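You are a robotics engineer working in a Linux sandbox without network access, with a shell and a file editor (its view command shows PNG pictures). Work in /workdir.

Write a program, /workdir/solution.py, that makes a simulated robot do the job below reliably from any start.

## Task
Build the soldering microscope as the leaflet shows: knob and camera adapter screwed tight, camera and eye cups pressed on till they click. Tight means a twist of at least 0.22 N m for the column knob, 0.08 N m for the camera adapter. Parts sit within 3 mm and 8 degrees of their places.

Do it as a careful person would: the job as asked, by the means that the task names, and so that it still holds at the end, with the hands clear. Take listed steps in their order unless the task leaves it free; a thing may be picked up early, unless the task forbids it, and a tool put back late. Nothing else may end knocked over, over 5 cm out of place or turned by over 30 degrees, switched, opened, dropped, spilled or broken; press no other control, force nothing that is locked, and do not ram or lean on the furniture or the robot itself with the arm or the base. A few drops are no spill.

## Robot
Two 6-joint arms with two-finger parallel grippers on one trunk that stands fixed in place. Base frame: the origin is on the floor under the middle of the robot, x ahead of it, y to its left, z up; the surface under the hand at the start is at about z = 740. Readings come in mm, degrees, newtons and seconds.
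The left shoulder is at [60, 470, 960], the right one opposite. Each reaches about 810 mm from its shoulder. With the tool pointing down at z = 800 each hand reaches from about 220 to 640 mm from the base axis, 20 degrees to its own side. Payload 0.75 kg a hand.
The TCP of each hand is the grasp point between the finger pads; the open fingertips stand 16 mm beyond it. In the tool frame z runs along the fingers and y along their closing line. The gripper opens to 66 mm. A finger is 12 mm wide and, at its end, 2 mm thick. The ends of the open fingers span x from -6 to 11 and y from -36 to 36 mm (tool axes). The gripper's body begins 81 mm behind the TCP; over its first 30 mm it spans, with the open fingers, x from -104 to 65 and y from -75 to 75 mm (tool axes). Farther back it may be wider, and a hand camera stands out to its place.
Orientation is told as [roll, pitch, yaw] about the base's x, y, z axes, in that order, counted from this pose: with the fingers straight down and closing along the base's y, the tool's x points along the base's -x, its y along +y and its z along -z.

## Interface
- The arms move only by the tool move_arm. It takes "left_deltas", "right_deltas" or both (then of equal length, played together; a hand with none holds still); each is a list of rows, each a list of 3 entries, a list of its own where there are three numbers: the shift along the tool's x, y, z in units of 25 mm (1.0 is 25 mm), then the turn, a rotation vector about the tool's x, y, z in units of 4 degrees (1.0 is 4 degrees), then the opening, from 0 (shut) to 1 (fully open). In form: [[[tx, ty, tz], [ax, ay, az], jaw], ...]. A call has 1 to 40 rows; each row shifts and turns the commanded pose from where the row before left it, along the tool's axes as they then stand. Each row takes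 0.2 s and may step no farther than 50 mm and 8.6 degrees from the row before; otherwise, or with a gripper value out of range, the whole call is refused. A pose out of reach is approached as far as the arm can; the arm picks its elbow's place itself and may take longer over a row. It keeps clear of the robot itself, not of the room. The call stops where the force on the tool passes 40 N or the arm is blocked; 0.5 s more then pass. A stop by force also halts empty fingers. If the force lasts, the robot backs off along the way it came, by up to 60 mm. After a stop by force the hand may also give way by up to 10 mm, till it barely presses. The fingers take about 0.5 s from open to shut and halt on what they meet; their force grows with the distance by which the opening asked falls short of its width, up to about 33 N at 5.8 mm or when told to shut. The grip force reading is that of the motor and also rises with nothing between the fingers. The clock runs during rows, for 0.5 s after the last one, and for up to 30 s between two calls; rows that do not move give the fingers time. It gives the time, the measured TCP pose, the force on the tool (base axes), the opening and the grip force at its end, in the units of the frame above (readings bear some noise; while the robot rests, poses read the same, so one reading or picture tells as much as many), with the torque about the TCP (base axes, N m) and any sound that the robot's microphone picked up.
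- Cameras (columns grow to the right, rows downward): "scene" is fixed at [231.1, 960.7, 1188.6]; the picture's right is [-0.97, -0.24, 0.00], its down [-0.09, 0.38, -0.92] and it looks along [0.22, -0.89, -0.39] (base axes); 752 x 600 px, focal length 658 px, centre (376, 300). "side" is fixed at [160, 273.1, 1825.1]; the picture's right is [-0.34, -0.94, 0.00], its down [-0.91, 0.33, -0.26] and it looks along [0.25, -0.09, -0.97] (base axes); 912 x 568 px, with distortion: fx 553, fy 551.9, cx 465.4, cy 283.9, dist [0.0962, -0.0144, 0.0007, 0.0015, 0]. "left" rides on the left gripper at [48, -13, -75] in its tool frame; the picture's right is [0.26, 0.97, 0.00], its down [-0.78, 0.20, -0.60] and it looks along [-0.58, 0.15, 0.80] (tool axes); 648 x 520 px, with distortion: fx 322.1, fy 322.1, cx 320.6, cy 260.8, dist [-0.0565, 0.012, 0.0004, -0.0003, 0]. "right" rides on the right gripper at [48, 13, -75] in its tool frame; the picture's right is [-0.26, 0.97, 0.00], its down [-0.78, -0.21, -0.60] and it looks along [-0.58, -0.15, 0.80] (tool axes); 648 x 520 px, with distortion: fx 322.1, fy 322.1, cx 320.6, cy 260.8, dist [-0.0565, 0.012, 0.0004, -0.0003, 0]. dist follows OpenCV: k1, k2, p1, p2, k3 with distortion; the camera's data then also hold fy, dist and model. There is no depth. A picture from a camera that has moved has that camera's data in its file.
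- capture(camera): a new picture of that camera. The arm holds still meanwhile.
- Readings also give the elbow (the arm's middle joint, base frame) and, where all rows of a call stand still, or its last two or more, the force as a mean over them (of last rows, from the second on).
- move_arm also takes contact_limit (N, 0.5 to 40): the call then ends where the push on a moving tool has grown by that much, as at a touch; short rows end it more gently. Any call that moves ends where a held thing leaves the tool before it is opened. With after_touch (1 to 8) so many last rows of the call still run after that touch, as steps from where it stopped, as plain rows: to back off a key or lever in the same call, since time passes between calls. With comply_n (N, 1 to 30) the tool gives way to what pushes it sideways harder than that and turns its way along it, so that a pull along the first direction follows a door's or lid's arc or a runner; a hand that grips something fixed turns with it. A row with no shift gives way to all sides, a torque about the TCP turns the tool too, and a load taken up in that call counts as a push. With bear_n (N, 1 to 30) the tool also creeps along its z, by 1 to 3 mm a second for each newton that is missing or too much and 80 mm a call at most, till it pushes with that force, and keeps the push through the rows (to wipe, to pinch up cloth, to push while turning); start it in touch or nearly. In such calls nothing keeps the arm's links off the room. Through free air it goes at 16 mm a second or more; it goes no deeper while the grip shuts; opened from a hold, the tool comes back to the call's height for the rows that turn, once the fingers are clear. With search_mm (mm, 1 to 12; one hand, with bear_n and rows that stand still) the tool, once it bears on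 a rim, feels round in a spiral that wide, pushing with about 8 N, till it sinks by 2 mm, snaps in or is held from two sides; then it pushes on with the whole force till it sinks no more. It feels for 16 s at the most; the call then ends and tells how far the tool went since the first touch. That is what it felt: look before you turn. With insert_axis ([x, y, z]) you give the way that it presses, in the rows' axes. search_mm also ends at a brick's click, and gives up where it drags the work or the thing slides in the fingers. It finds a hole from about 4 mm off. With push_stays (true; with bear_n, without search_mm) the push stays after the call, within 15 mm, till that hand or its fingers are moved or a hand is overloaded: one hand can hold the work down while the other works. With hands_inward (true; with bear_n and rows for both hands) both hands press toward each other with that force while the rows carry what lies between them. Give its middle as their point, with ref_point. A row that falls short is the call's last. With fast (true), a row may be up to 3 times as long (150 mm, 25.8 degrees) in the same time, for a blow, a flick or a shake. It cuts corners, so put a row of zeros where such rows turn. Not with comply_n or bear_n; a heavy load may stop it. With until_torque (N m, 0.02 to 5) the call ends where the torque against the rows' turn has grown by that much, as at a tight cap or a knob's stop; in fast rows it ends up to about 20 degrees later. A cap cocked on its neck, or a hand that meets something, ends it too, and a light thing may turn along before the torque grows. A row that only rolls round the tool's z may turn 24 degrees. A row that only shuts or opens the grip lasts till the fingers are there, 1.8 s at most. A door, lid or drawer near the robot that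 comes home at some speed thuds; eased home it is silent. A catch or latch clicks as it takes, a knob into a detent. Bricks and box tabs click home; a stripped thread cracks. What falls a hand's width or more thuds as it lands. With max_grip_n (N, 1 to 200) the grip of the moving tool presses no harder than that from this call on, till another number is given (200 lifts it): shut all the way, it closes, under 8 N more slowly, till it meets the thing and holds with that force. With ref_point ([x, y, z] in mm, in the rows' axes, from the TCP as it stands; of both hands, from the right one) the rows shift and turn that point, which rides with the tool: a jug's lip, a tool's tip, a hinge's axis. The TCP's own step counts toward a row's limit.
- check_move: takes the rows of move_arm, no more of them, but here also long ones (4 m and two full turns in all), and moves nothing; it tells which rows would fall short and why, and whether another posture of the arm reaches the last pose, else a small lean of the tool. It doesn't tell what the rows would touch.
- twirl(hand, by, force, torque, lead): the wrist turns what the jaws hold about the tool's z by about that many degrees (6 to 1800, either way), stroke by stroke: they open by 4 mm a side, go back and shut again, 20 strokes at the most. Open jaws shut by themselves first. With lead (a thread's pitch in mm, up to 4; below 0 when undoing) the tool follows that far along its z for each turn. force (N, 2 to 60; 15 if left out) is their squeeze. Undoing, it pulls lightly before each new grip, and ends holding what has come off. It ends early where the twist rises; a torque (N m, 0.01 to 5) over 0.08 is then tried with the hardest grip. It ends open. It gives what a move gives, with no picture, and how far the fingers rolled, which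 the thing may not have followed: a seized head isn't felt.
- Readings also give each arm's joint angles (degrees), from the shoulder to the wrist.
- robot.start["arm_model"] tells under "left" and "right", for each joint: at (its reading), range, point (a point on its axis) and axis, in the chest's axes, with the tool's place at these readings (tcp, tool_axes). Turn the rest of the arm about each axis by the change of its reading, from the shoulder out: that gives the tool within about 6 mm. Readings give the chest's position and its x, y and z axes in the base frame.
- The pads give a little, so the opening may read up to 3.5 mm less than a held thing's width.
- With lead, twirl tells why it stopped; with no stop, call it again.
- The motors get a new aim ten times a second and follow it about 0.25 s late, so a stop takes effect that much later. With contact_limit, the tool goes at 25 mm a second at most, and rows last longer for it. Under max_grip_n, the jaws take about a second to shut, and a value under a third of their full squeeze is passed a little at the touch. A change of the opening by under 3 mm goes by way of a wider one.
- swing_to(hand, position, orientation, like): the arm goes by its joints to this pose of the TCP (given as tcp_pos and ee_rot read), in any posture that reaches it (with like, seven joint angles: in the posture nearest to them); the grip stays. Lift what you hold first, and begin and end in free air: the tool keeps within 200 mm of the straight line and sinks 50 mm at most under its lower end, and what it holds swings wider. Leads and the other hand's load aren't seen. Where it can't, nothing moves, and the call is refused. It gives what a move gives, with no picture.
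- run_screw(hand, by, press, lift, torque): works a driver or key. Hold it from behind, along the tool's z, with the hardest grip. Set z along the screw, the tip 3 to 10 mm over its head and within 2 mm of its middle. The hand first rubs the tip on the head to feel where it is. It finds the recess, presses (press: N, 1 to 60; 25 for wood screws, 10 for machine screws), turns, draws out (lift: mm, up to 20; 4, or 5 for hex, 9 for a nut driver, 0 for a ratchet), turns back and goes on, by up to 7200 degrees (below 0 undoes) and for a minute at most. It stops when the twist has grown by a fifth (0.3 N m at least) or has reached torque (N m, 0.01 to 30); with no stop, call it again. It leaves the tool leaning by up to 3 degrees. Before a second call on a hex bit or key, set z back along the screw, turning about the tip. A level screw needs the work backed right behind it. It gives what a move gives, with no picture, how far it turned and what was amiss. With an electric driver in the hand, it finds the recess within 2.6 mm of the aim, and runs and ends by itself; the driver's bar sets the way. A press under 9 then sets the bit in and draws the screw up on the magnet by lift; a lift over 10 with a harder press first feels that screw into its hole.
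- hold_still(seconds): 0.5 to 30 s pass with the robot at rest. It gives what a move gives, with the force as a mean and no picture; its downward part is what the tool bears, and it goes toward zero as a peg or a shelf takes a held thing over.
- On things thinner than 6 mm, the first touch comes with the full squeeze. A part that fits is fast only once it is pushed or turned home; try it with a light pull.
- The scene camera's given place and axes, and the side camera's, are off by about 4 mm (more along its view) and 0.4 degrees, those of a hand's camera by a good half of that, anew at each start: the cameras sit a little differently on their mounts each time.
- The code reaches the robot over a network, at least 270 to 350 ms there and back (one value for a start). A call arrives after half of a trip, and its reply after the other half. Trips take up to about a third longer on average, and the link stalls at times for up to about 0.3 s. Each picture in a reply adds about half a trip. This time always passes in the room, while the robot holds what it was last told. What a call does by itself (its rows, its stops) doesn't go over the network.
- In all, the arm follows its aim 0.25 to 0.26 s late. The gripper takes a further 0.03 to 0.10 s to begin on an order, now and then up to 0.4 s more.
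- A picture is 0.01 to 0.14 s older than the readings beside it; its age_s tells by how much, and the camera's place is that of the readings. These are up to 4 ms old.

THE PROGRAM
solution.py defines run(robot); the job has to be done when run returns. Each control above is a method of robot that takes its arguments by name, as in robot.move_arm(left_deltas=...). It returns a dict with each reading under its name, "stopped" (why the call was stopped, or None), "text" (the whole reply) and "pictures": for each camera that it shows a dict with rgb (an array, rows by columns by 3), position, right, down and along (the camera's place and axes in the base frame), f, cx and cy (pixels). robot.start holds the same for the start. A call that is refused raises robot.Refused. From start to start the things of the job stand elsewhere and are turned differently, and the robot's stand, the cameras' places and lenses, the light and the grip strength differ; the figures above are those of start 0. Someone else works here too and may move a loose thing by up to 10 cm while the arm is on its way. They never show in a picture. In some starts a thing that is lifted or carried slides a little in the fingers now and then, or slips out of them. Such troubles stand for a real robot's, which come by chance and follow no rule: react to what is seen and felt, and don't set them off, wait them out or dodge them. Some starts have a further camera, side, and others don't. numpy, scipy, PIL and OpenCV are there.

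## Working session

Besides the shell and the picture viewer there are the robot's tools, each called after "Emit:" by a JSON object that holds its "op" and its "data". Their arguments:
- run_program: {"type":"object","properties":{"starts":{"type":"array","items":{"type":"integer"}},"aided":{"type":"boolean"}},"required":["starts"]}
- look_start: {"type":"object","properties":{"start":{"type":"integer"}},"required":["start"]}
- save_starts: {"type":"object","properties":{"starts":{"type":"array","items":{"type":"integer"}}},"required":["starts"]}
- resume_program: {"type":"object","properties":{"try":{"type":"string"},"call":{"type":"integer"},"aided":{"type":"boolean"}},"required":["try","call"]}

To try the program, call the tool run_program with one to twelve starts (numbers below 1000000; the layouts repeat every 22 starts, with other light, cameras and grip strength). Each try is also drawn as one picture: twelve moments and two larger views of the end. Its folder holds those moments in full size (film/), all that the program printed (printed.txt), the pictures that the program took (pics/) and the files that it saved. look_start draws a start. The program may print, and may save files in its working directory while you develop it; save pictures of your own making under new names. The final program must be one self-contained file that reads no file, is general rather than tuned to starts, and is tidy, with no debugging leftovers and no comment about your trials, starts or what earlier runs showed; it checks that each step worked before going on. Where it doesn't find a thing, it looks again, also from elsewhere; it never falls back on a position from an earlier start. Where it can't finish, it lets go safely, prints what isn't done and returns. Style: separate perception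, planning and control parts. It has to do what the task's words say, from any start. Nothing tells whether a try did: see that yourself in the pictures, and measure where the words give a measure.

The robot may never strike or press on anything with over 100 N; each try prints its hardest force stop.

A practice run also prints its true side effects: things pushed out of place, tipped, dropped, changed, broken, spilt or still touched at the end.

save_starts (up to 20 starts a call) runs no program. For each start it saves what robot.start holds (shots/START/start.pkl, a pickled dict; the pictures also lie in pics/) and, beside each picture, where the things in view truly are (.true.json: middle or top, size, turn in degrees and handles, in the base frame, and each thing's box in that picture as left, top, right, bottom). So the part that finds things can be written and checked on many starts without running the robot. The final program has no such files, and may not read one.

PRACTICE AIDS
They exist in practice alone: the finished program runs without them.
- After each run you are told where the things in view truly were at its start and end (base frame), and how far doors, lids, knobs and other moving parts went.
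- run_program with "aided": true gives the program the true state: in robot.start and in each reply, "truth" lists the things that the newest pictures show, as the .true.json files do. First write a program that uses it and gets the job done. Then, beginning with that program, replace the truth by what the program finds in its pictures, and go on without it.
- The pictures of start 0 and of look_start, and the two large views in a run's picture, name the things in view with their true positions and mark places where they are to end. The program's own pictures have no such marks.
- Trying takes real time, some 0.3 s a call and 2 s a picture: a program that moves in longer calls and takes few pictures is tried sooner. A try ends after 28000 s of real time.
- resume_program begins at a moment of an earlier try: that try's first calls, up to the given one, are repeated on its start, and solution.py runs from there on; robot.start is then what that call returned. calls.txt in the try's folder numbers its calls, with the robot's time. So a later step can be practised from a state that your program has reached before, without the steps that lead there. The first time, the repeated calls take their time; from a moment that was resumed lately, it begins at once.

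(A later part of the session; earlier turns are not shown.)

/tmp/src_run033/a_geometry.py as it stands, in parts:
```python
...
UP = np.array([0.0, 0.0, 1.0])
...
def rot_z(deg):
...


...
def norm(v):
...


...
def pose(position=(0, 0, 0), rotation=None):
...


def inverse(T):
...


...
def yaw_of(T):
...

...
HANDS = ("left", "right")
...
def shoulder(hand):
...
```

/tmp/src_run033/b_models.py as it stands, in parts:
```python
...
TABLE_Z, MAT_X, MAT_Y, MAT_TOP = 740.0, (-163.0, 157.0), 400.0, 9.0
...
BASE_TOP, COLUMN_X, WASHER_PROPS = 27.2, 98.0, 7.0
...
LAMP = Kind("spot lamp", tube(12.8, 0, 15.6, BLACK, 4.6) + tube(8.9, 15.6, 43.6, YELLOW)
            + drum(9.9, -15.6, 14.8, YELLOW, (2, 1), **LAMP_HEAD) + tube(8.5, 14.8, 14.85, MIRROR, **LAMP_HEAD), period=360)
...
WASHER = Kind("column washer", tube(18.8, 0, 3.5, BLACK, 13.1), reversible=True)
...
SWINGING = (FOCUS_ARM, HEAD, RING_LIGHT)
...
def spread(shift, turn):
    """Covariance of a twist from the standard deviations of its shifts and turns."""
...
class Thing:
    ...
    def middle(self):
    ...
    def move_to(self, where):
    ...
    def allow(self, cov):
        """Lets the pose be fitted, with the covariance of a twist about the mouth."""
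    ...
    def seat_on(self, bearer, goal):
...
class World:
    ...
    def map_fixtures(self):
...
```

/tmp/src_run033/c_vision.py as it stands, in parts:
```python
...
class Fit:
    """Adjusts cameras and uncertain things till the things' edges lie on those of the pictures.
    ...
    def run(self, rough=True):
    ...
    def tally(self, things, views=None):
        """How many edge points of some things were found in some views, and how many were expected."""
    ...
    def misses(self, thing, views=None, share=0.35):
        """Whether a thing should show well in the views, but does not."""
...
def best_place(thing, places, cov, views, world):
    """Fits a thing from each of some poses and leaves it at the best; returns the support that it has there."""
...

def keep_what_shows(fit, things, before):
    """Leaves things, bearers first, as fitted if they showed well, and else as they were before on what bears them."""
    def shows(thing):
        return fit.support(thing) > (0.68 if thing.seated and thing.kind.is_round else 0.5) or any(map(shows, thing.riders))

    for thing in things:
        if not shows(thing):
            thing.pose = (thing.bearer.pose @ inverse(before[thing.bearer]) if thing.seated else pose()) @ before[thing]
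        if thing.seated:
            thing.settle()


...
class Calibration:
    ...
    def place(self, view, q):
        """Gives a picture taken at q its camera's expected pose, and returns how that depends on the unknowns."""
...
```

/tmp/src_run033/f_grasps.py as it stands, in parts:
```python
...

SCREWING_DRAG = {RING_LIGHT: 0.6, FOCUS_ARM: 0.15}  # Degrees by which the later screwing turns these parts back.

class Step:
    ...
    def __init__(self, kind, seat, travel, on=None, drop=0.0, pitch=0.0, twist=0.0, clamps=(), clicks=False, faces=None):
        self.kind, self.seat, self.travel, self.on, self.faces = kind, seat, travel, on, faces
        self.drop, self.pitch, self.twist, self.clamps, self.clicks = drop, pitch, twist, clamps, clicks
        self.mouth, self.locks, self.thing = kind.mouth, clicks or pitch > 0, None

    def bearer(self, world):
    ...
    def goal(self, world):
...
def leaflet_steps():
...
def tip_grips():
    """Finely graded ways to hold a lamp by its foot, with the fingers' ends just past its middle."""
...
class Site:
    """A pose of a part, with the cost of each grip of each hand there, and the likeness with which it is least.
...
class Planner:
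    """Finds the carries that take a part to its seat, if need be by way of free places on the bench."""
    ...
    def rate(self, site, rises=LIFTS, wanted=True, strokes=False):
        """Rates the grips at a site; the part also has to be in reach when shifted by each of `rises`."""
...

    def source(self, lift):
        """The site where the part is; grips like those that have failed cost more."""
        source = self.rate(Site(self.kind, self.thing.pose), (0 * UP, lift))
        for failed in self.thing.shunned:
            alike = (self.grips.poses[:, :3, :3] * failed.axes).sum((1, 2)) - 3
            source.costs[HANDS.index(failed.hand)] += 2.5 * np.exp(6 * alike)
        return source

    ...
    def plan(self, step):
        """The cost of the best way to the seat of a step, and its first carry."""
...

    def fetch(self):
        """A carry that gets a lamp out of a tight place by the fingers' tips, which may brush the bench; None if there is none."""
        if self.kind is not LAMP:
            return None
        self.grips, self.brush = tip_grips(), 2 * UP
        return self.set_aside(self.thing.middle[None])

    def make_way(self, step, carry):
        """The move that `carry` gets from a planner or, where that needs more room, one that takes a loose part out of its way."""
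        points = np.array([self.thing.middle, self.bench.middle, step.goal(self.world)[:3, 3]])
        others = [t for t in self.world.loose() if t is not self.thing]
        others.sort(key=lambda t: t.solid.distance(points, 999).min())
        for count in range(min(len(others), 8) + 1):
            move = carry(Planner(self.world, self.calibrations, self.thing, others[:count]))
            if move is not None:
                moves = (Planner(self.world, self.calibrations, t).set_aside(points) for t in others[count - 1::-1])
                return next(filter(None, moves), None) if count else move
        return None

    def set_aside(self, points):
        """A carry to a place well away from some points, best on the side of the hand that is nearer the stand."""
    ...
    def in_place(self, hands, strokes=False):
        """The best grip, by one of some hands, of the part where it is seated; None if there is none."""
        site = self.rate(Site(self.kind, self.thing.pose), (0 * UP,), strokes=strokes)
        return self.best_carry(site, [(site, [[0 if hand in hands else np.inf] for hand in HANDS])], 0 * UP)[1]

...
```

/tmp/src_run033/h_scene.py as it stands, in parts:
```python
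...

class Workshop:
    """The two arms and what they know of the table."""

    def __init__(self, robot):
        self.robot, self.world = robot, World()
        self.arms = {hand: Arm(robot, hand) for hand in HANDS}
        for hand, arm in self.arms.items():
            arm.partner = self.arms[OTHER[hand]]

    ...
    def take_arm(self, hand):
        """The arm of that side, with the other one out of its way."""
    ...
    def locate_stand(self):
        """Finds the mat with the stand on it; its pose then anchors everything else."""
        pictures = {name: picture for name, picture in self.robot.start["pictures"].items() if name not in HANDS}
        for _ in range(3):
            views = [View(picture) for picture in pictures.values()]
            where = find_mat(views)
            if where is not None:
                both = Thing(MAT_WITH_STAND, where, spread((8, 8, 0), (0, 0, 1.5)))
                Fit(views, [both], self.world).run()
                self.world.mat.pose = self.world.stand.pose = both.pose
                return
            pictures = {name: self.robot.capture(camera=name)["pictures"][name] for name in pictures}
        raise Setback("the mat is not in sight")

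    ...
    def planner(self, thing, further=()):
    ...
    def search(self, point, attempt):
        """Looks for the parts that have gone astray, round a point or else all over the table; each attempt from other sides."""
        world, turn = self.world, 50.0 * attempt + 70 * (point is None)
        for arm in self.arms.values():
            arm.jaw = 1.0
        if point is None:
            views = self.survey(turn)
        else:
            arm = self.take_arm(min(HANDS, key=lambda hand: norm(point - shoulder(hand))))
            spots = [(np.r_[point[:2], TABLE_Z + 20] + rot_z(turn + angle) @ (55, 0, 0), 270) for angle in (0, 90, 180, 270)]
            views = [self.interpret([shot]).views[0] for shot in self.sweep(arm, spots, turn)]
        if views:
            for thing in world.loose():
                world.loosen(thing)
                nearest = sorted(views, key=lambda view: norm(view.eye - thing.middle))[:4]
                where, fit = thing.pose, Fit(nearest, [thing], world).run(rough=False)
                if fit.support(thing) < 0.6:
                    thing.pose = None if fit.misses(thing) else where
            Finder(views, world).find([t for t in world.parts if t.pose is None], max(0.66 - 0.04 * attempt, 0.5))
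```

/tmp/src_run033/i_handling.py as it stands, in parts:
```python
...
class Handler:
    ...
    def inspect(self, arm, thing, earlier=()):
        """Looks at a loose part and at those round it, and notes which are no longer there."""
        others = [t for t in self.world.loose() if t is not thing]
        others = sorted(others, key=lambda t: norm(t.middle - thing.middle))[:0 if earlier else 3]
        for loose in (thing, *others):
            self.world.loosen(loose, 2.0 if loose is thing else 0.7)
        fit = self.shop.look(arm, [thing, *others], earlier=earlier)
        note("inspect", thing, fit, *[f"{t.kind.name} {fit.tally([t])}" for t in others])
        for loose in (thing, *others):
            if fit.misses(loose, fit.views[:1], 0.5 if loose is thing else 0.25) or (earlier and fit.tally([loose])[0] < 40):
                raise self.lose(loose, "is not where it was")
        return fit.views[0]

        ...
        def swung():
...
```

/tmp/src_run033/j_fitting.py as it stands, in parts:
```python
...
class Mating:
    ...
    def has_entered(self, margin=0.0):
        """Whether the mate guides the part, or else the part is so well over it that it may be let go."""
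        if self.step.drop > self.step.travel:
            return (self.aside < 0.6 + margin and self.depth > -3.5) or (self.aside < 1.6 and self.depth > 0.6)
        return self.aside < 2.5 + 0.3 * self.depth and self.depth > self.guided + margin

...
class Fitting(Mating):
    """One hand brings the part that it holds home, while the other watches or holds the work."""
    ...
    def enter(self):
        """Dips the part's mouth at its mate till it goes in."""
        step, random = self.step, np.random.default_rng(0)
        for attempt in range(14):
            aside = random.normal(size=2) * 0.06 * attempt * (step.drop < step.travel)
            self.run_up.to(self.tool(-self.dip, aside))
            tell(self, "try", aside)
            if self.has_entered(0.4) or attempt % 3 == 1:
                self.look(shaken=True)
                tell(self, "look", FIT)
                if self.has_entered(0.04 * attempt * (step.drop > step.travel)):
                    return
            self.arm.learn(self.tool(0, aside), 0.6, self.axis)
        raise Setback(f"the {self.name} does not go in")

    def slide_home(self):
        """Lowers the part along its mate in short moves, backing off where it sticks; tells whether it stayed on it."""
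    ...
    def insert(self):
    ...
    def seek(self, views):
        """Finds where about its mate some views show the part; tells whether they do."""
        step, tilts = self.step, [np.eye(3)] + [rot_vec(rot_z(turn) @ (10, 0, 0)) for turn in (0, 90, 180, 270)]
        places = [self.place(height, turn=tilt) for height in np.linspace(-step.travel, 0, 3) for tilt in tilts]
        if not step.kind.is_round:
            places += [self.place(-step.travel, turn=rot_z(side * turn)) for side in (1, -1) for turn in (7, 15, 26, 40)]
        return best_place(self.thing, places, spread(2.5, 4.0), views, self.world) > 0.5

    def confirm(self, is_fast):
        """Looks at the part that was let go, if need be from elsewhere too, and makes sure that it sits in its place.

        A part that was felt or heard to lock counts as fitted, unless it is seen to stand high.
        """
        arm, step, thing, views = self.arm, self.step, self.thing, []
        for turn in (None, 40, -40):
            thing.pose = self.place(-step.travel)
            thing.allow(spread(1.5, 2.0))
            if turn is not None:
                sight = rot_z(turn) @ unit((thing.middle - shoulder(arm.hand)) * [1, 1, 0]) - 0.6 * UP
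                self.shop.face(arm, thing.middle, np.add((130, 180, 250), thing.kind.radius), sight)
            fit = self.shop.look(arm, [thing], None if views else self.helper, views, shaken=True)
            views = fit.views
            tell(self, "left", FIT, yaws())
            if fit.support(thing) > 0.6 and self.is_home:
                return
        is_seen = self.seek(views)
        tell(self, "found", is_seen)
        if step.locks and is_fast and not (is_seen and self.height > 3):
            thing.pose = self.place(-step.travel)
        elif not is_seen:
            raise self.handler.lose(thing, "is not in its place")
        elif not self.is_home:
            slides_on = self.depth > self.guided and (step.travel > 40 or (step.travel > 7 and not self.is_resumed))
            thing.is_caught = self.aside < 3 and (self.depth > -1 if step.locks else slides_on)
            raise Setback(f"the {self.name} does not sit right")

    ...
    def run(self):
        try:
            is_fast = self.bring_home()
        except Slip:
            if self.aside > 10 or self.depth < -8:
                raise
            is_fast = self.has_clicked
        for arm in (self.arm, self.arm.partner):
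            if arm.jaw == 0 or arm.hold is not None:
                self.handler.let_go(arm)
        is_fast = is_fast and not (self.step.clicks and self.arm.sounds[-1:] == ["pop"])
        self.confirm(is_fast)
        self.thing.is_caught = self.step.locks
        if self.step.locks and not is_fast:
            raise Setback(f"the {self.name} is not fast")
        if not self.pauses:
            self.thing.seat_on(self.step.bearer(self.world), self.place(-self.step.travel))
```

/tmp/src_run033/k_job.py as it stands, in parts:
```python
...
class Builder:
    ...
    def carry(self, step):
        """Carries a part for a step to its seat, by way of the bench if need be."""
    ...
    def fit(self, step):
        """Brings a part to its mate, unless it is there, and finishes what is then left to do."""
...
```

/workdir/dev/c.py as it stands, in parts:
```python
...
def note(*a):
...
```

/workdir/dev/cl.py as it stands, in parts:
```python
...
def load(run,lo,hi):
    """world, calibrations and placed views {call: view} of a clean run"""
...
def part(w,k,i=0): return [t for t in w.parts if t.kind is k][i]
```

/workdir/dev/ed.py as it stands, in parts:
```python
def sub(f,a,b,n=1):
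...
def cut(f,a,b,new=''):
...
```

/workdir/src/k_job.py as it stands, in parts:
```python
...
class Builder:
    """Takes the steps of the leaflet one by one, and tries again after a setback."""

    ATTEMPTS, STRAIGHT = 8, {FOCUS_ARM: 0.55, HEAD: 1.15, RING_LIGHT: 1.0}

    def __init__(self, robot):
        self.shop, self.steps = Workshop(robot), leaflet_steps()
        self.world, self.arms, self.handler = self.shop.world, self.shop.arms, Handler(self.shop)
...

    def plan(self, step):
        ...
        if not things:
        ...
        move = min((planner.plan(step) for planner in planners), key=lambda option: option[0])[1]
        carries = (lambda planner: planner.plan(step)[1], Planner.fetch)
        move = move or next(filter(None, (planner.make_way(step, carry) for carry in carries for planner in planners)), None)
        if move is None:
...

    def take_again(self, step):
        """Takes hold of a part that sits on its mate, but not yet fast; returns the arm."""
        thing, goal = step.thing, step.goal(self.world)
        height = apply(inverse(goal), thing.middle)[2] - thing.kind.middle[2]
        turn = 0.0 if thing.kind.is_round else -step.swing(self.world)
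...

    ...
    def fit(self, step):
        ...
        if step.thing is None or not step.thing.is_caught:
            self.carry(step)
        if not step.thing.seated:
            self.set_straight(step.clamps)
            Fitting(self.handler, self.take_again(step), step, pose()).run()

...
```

```bash
cd /workdir && grep -n "class Finder" -A175 src/d_detect.py | sed -n 60,178p
```

```text
307-            count, labels, stats, _ = cv2.connectedComponentsWithStats(cv2.morphologyEx(patches, cv2.MORPH_OPEN, np.ones((3, 3))))
308-            for label in range(1, count):
309-                if stats[label, cv2.CC_STAT_AREA] * self.CELL ** 2 > 5000:
310-                    rows, columns = np.nonzero(labels == label)
311-                    strips = [(self.xs[rows[rows // 3 == k]], self.ys[columns[rows // 3 == k]]) for k in np.unique(rows // 3)]
312-                    boxes = [box((x.min() - 3, x.max() + 3), (y.min() - 3, y.max() + 3), (0, 20), YELLOW) for x, y in strips]
313-                    self.world.clutter.append(Solid.of(sum(boxes, [])).placed(self.mat))
314-                    self.accept(self.world.clutter[-1])
315-
316-    def first_guesses(self, kinds):
317-        """Places where each kind, in each of its rests, roughly agrees with the votes over the bench."""
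318-        x, y = np.meshgrid(self.xs, self.ys, indexing="ij")
319-        filled = (self.volume(3)[..., [*PAINTS[DARK:PURPLISH], ODD]].max((2, 3)) > 0).astype(np.uint8)
320-        votes = self.volume(self.LEVELS, cv2.dilate(filled, np.ones((7, 7))) > 0)
321-        seeds = (cv2.dilate(filled, np.ones((7, 7))) > 0) & (x > BENCH_X[0]) & (x < 350) & (np.abs(y) < BENCH_Y)
322-        strides = np.array(votes.strides) // votes.itemsize
323-        origins, guesses = np.argwhere(seeds) @ strides[:2], []
324-        for looks in itertools.chain(*map(looks_of, kinds)):
325-            facing = looks.facing(np.array([(0, 0, 1), (0.6, 0, 0.8), (-0.3, 0.52, 0.8), (-0.3, -0.52, 0.8)]))
326-            points, paints = np.hstack(looks.points[facing, :, ::6]).T, looks.paints[facing, ::6].ravel()
327-            for lift in (0.0, WASHER_PROPS)[:1 + (looks.kind is WASHER)]:
328-                scores, yaws, by_yaw = np.full(x.shape, -1e9, np.float32), np.zeros(x.shape), []
329-                for yaw in range(0, 360 if looks.turns_matter else 1, 15):
330-                    cells = np.rint((points @ rot_z(yaw).T + (lift - looks.feet[0, 2]) * UP) / self.CELL - UP / 2).astype(int)
331-                    cells[:, 2] = np.clip(cells[:, 2], 0, self.LEVELS - 1)
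332-                    found = votes.take((cells @ strides[:3] + paints)[:, None] + origins, mode="clip")
333-                    by_yaw.append(found.sum(0, dtype=np.int16) / (10 * len(found)))
334-                scores[seeds], yaws[seeds] = np.max(by_yaw, 0), 15 * np.argmax(by_yaw, 0)
335-                peaks = (scores > 0.0) & (scores >= cv2.dilate(scores, np.ones((7, 7))))
336-                guesses += [Guess(looks, (x[i, j], y[i, j], yaws[i, j], 0), (1.5 * scores[i, j] + 0.5) * looks.areas[facing].mean(), lift)
337-                            for i, j in np.argwhere(peaks)]
338-        return guesses
339-
340-    def rate(self, guess, age):
341-        sights, guess.age = self.near(guess.state[:2], 0.6 * guess.kind.radius), age
342-        if guess.refined:
343-            guess.refine(sights, self.mat, (0, 0, 0, 0), 0, 1)
344-        else:
345-            guess.refine(sights, self.mat, (7, 7, 15, 25), 70)
346-
347-    def has_room(self, thing):
348-        return Solid.union(self.world.solids()).distance(apply(thing.pose, thing.kind.skin)).min() > -5
349-
350-    def fit(self, guess):
351-        """Fits a guess to the edges in the views that show it best."""
352-        thing = Thing(guess.kind, guess.pose_in(self.mat), spread((2, 2, 0.7), (3, 3, 5)))
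353-        if is_level(thing, self.mat):
354-            thing.cov = spread((2, 2, 0.4), (0.5, 0.5, 5))
355-        found, expected = Fit(self.best_views(thing, 4), [thing], self.world).run(rough=False).tally([thing])
356-        guess.fitted, guess.support = thing.pose, self.has_room(thing) * found / max(expected, 120)
357-
358-    def fit_leaning(self, guess):
359-        """Fits a guess anew, as a thing that has come to rest on others."""
360-        thing, others, places = Thing(guess.kind, guess.pose_in(self.mat)), Solid.union(self.world.solids()), []
361-        for tilt in [0 * UP] + [rot_z(turn) @ (angle, 0, 0) for angle in (15, 32) for turn in range(0, 360, 45)]:
362-            tilted = turned_about(thing.pose, thing.middle, rot_vec(tilt))
363-            skin = apply(tilted, guess.kind.skin[::3])
364-            places.append(shifted(tilted, UP * next((z for z in range(0, 60, 2) if others.distance(skin + z * UP).min() > -2), 60)))
365-        places.sort(key=lambda place: apply(place, guess.kind.centre)[2])
366-        support = best_place(thing, places[:7], spread(4.0, 7.0), self.best_views(thing, 4), self.world)
367-        guess.fitted, guess.support = thing.pose, support * self.has_room(thing)
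368-
369-    def find(self, things, least_support=0.5):
370-        """Gives a pose to as many of the things as can be found; returns for each of those its guess."""
371-        missing, found, doubtful = list(things), {}, []
372-        guesses = self.first_guesses(dict.fromkeys(thing.kind for thing in things))
373-
374-        def take(guess):
375-            thing = next(thing for thing in missing if thing.kind is guess.kind)
376-            thing.pose, found[thing] = guess.fitted, guess
377-            missing.remove(thing)
378-            self.accept(thing.solid)
379-            kinds, covered = {thing.kind for thing in missing}, apply(inverse(self.mat) @ thing.pose, thing.kind.skin)
380-            for rest in (guesses, doubtful):
381-                rest[:] = [g for g in rest if g.kind in kinds and norm(g.state[:2] - guess.state[:2]) > 12
382-                           and np.abs(covered[:, :2] - g.state[:2]).sum(1).min() > 7]
383-
384-        while guesses:
385-            best = max(guesses, key=lambda guess: guess.worth)
386-            if best.age < len(found):
387-                self.rate(best, len(found))
388-            elif best.fitted is None:
389-                self.fit(best)
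390-                if not best.is_rivalled and best.share > 0.5 and best.support < 0.65:
391-                    guesses += best.rivals()
392-            elif not best.is_rivalled and (best.support < 0.8 or not best.looks.is_upright):
393-                guesses += best.rivals()
394-            else:
395-                take(best)
396-            if best in guesses and (best.share < self.LEAST_SHARE or best.score < self.LEAST_SCORE or best.support < least_support):
397-                guesses.remove(best)
398-                doubtful += [best] * bool(best.share > 0.3 and best.score > 4 * self.LEAST_SCORE)
399-        for best in sorted(doubtful, key=lambda guess: -guess.score)[:4]:
400-            if best in doubtful:
401-                self.fit_leaning(best)
402-                if best.support > least_support + 0.05:
403-                    take(best)
404-        return found
```

View /tmp/b.png

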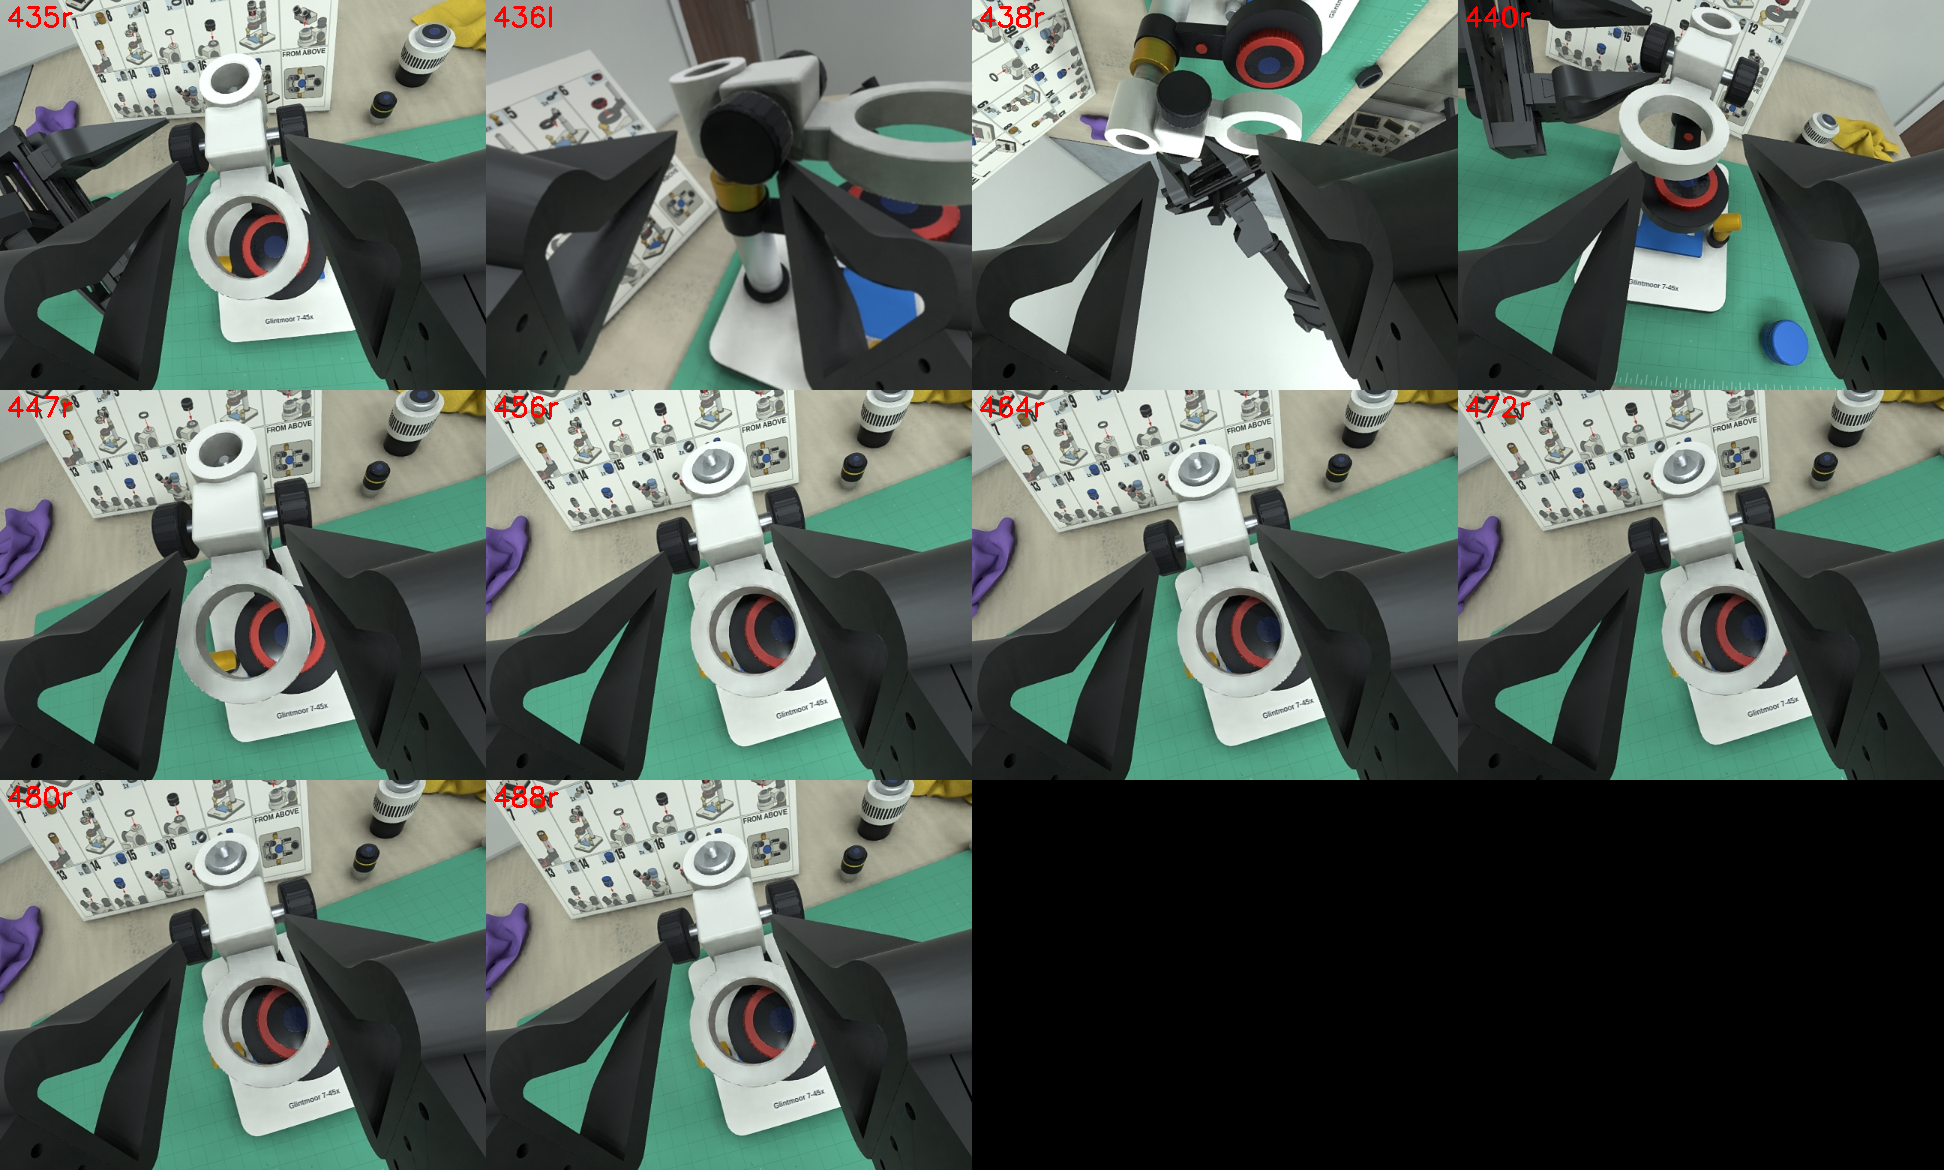

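View /tmp/c.png

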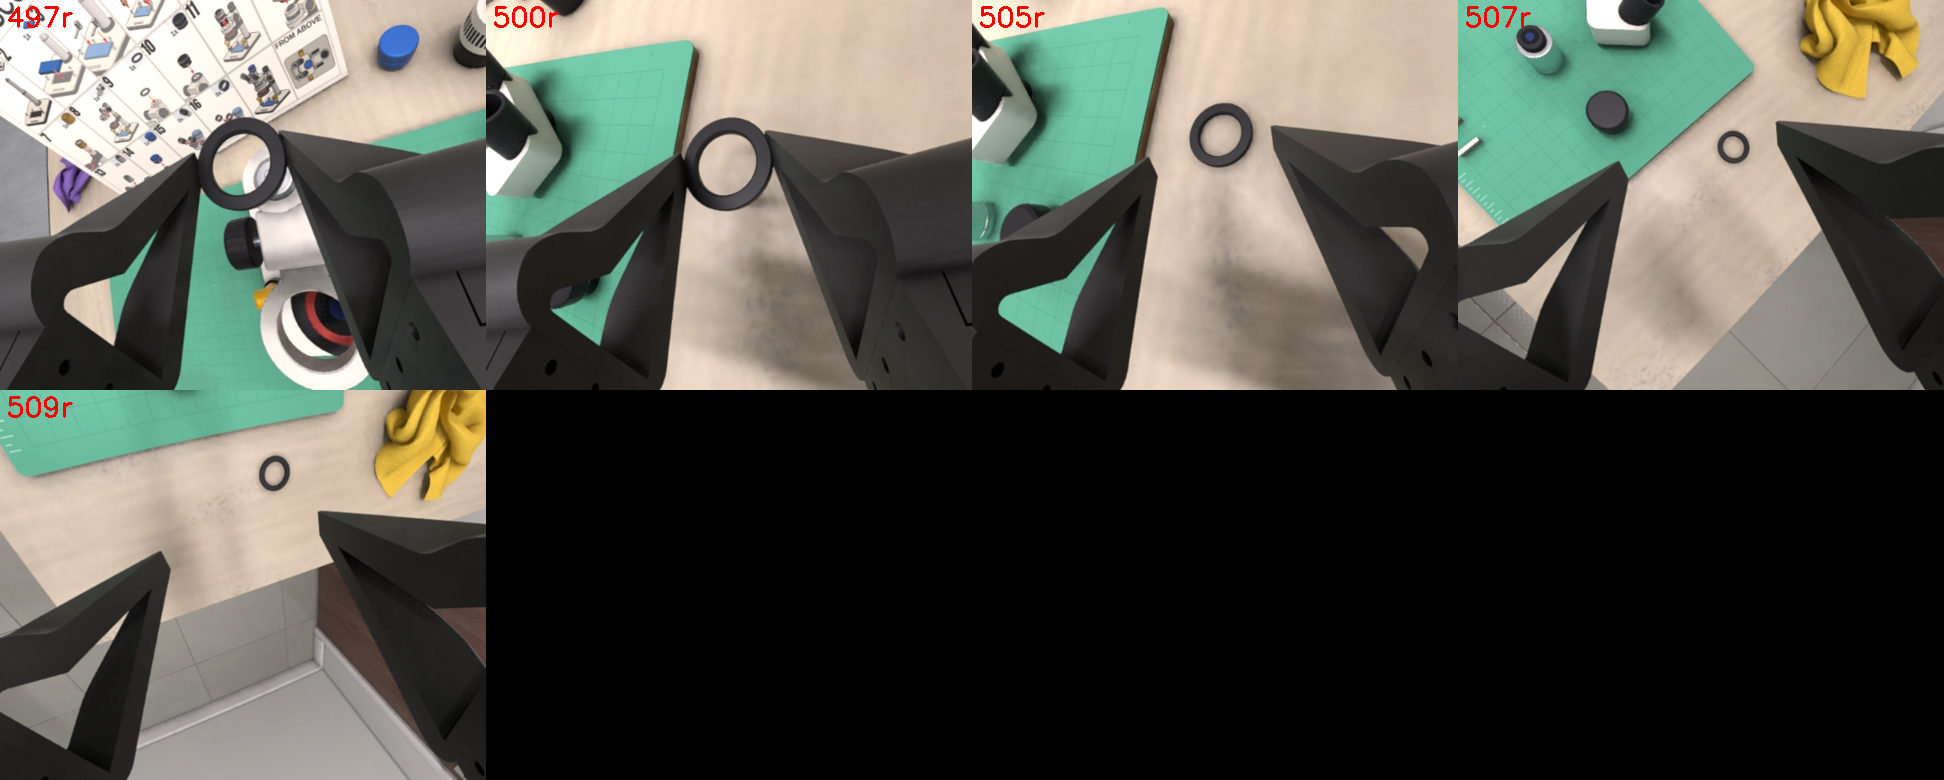

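```bash
cd /workdir && sed -n 392,470p src/c_vision.py; grep -n "TIP_FRONT.*=" src/*.py; python3 dev/sheet.py 033_start136 /tmp/a.png 229-247
```

```text
        if not shows(thing):
            thing.pose = (thing.bearer.pose @ inverse(before[thing.bearer]) if thing.seated else pose()) @ before[thing]
        if thing.seated:
            thing.settle()


class Hold:
    """A thing between the fingers: its pose in the tool frame as last seen, and as it came to rest there."""

    FIRM, SLIPPED = spread((0.9, 0.4, 0.9), (0.8, 1.5, 0.8)), spread((4, 0.6, 4), (2.5, 5, 2.5))
    TURNS = [(0.88, (0, 0, 0))] + [(0.72, (0, side * y, 0)) for y in (9, 18, 28, 40) for side in (1, -1)]
    TURNS += [(0.55, (x, y, z)) for y in (0, 20, -20) for x, z in ((10, 0), (-10, 0), (0, 10), (0, -10))]

    def __init__(self, thing, place, contact):
        self.thing, self.place, self.rest, self.contact = thing, place, place, contact

    def ready(self, tool):
        """Readies the thing for a fit in which it has not slipped."""
        self.thing.pose = tool @ self.rest
        self.thing.cov = moved_cov(self.FIRM, tool @ pose(self.contact), self.thing.middle)

    def has_slipped(self, fit, mount):
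        """Whether a slide or a turn, most likely about the closing line, explains the views of a fit clearly better."""
        thing, views = self.thing, fit.views
        kept = [(mover, mover.pose, mover.cov) for mover in (thing, *views)]
        found, expected = fit.tally([thing])
        least_support = best = found / (expected + 4) + 0.1
        tool = views[0].pose @ inverse(mount)
        grip = tool @ pose(self.contact)
        for enough, turn in self.TURNS:
            if best > enough:
                break
            for view, where, _ in kept[1:]:
                view.pose, view.cov = where, fit.cov_of(view)
            thing.pose = turned_about(tool @ self.place, grip[:3, 3], rot_vec(grip[:3, :3] @ turn))
            thing.cov = moved_cov(self.SLIPPED, grip, thing.middle)
            found, expected = Fit(views, [thing], fit.world, thing).run().tally([thing])
            if found / (expected + 4) > max(best, 0.55):
                best, self.rest = found / (expected + 4), mount @ inverse(views[0].pose) @ thing.pose
        for mover, where, cov in kept:
            mover.pose, mover.cov = where, cov
        if best > least_support:
            note("SLIP", f"{least_support - 0.1:.2f} {best:.2f}", twist_between(self.place @ pose(thing.kind.middle), self.rest @ pose(thing.kind.middle)))
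        return best > least_support

    def take_in(self, fit, mount):
        if fit.support(self.thing) > 0.4:
            self.place = mount @ inverse(fit.views[0].pose) @ self.thing.pose


class Calibration:
    """Running estimate of how an arm's true tool pose differs from the one that its motors read.

    The unknowns: shift and tilt of the arm's foot, an offset for each joint, the sag of four joints under
    the arm's weight, an offset of the tool, and a rest that holds only near the latest picture.
    """

    DEVIATIONS = np.r_[12, 12, 5, 0.15, 0.15, 1.2, 1.2, 1.2, 2.5, 2.5, 2.5, 1, 1, 0.7, 0.7, [0.3] * 3, [0.15] * 3,
                       [0.5] * 3, [0.12] * 3]
    SHIFT, TILT, OFFSET, SAG, TOOL, REST = (slice(a, b) for a, b in ((0, 3), (3, 5), (5, 11), (11, 15), (15, 21), (21, 27)))

    def __init__(self, hand):
        self.hand, self.mount, self.is_mounted = hand, nominal_mount(hand), False
        self.value, self.cov = np.zeros(len(self.DEVIATIONS)), np.diag(self.DEVIATIONS ** 2)
        self.latest = pose()

    def nearness(self, T):
        gap = twist_between(self.latest, T)
        return math.exp(-(norm(gap[:3]) / 200) ** 2 - (norm(gap[3:]) / 30) ** 2)

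    def foot(self):
        root = shoulder(self.hand)
        return shifted(turned_about(pose(), root, rot_vec(np.r_[self.value[self.TILT], 0])), self.value[self.SHIFT])

    def true_joints(self, q):
        q = q + self.value[self.OFFSET]
        q[..., 1:5] += self.value[self.SAG] * gravity_loads(self.hand, q)
        return q

src/b_models.py:144:TIP_FRONT, TIP_BACK = np.array([8.38, 0.55, 17.5]), np.array([-1.59, 0.13, 16.46])
```

```bash
cd /workdir && python3 - <<'E'
import sys; sys.path.insert(0,'dev')
from ed import sub,cut
f='src/c_vision.py'
sub(f,'''def keep_what_shows(''','''def has_turned(thing, fit):
    """Looks whether a lamp, of which a fit found only a part, faces another way, and if so leaves it so."""
    (found, expected), where = fit.tally([thing]), thing.pose
    needed = max(found / (expected + 10) + 0.1, 0.6)
    if thing.kind is not LAMP or needed > 0.85:
        return False
    support = best_place(thing, [thing.swung(turn) for turn in range(20, 360, 20)], spread(1.5, (1, 1, 8)), fit.views, fit.world)
    note("TURNED?", needed, support, yaw_of(inverse(where) @ thing.pose))
    if support < needed:
        thing.move_to(where)
    return support >= needed


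def keep_what_shows(''')
f='src/i_handling.py'
sub(f,'''        for loose in (thing, *others):
            if fit.misses(''','''        for loose in others if not earlier and has_turned(thing, fit) else (thing, *others):
            if fit.misses(''')
f='src/f_grasps.py'
sub(f,"FOCUS_ARM: 0.15}","FOCUS_ARM: 0.5}")
sub(f,"self.mouth, self.locks, self.thing = kind.mouth, clicks or pitch > 0, None","self.mouth, self.locks, self.thing, self.is_disturbed = kind.mouth, clicks or pitch > 0, None, False")
sub(f,'''    def source(self, lift):
        """The site where the part is; grips like those that have failed cost more."""
        source = self.rate(Site(self.kind, self.thing.pose), (0 * UP, lift))
''','''    def source(self, lift, strokes=False):
        """The site where the part is; grips like those that have failed cost more."""
        source = self.rate(Site(self.kind, self.thing.pose), (0 * UP, lift), strokes=strokes)
''')
sub(f,"site = self.rate(Site(self.kind, self.thing.pose), (0 * UP,), strokes=strokes)","site = self.source(0 * UP, strokes)")
cut(f,"    def fetch(self):","    def make_way(",'''    def fetch(self, step):
        """A carry that takes a washer, or a lamp from a tight place, by the fingers' tips, which may brush the bench; None if there is none."""
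        self.brush = 2 * UP
        if self.kind is not LAMP:
            return self.plan(step)[1] if self.kind is WASHER else None
        self.grips = tip_grips()
        return self.set_aside(self.thing.middle[None])

''')
f='src/j_fitting.py'
sub(f,"(self.aside < 0.6 + margin and self.depth > -3.5)","(self.aside < 0.6 + margin and self.depth > -3.5 - 5 * margin)")
sub(f,"self.has_entered(0.04 * attempt * (step.drop > step.travel))","self.has_entered((attempt / 11) ** 2 * (step.drop > step.travel))")
sub(f,'''        for _ in range(3):
            self.enter()
            if self.slide_home():''','''        """Brings the part into its mate and home; one over which the fingers get no lower is left to drop."""
        for _ in range(3):
            self.enter()
            if self.depth < -3 or self.slide_home():''')
sub(f,'''            places += [self.place(-step.travel, turn=rot_z(side * turn)) for side in (1, -1) for turn in (7, 15, 26, 40)]
''','''            turns = [7, 15, 26, *range(40, 41 if step.kind in SWINGING else int(step.kind.period / 2) + 1, 20)]
            places += [self.place(-step.travel, turn=rot_z(side * turn)) for side in (1, -1) for turn in turns]
''')
sub(f,"if fit.support(thing) > 0.6 and self.is_home:","if (has_turned(thing, fit) or fit.support(thing) > 0.6) and self.is_home:")
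sub(f,'''            slides_on = self.depth > self.guided and (step.travel > 40 or (step.travel > 7 and not self.is_resumed))
''','''            is_askew = not step.kind.is_round and abs(yaw_of(self.state)) > 20
            slides_on = self.depth > self.guided and (step.travel > 40 or (step.travel > 7 and not (self.is_resumed or is_askew)))
''')
sub(f,'''        is_fast = is_fast and not (self.step.clicks and self.arm.sounds[-1:] == ["pop"])
        self.confirm(is_fast)
''','''        self.finish(is_fast and not (self.step.clicks and self.arm.sounds[-1:] == ["pop"]))

    def finish(self, is_fast):
        """Checks the part that was let go, and counts it as seated if all is well."""
        self.step.is_disturbed = False
        self.confirm(is_fast)
''')
f='src/k_job.py'
sub(f,"= 8, {FOCUS","= 10, {FOCUS")
sub(f,"(lambda planner: planner.plan(step)[1], Planner.fetch)","(lambda planner: planner.plan(step)[1], lambda planner: planner.fetch(step))")
sub(f,"        thing, goal = step.thing, step.goal(self.world)\n","        thing, goal, step.is_disturbed = step.thing, step.goal(self.world), True\n")
sub(f,'''            self.carry(step)
        if not''','''            self.carry(step)
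        elif step.is_disturbed and not step.locks:
            Fitting(self.handler, self.shop.take_arm(self.shop.nearest_hand(step.thing.middle)), step, pose()).finish(True)
        if not''')
f='src/h_scene.py'
sub(f,"self.take_arm(min(HANDS, key=lambda hand: norm(point - shoulder(hand))))","self.take_arm(nearest_hand(point))")
sub('src/k_job.py',"self.shop.nearest_hand(","nearest_hand(")
sub(f,'''class Workshop:''','''def nearest_hand(point):
    return min(HANDS, key=lambda hand: norm(point - shoulder(hand)))


class Workshop:''')
E
python3 dev/build.py; cat > dev/u3.py <<'E'
from cl import *
w,cal,V=load('033_start136',225,280)
la=part(w,LAMP); import time
for n in (273,274,276,278):
    la.pose=w.stand.pose@pose((0,69,BASE_TOP),rot_z(-90)); la.allow(spread(1.5,2.0)); fit=Fit([V[n]],[la],w).run(); t=time.time()
    print(n,fit.support(la),has_turned(la,fit),yaw_of(la.pose),time.time()-t)
    la.pose=w.stand.pose@pose((0,69,BASE_TOP),rot_z(108)); la.allow(spread(1.5,2.0)); fit=Fit([V[n]],[la],w).run()
    print('  right way',fit.support(la),has_turned(la,fit),yaw_of(la.pose))
w.map_fixtures(); S=leaflet_steps()
for st in S[:9]:
    st.thing=[t for t in w.parts if t.kind is st.kind and not t.seated][0]; g=st.goal(w); st.thing.pose=g; st.thing.seat_on(st.bearer(w),g)
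wa=part(w,WASHER)
for p in ((525,-560,740),(400,-300,TABLE_Z+MAT_TOP)):
    wa.pose=pose(p); pl=Planner(w,cal,wa); m=pl.plan(S[9]); m2=Planner(w,cal,wa).fetch(S[9]); print(p,m,m2 and (m2.hand,m2.is_final,m2.grip[:3,2].round(2)))
la=S[4].thing; la.bearer=None; w.stand.riders.remove(la); la.pose=la.swung(200)
for st in S[5:9]: st.thing.pose=None; st.thing.bearer=None
c,m=Planner(w,cal,la).plan(S[4]); print('lamp',c,m and (m.hand,m.is_final,m.lift))
E
OMP_NUM_THREADS=1 timeout 200 python3 dev/u3.py; cat /tmp/ya/146.txt /tmp/ya/137.txt
```

```text
dropped: if best > least_support:
3235 lines; longest 147
273 0.5512820512820513 True 106.72241287588986 1.1411218643188477
  right way 0.9038461538461539 False 106.84773550436415
274 0.5 False -91.98850106549405 0.687150239944458
  right way 0.60431654676259 False 107.89889423312833
276 0.47540983606557374 True 107.89082461045776 1.0379586219787598
  right way 0.8805031446540881 False 107.78744268035103
278 0.6616541353383458 True 108.48663011483656 1.2270920276641846
  right way 0.8947368421052632 False 108.32315324071784
(525, -560, 740) (np.float64(3.502141590079931), <load.Move object at 0x7fca759d0980>) ('right', True, array([ 0.2 ,  0.74, -0.64]))
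(400, -300, 749.0) (np.float64(3.692206328063196), <load.Move object at 0x7fca75f0bed0>) ('right', True, array([ 0.38, -0.66, -0.64]))
lamp 3.863590454663528 ('left', False, array([ 0.,  0., 39.]))
033_start146 382r:0.4 406l:-0.1 413l:0.4 416l:0.2 417r:0.2 419l:0.1 420r:0.1 423l:-0.0 424r:-0.3 428l:-0.8 429r:-0.1 449l:-0.4 452l:-0.9 461l:-1.0 462r:-0.4 464l:-0.4 465r:-0.5 469l:-0.9 470r:-0.8 472l:0.1 473r:-0.8 518l:-1.5 519r:-1.0 525r:-1.1 528r:0.0 531r:0.3 538l:-0.3 539r:0.2 582l:-1.7 585l:-1.8 589l:-2.0 593l:-2.2 598l:-2.0 603l:-2.1 608l:-2.1 613l:-2.0 618l:-2.0 631r:-1.1 634r:-1.8 644l:-1.9 647l:-2.0 651l:-2.0 658l:-2.1 736l:-1.4 740l:-1.6 975r:-2.2
```

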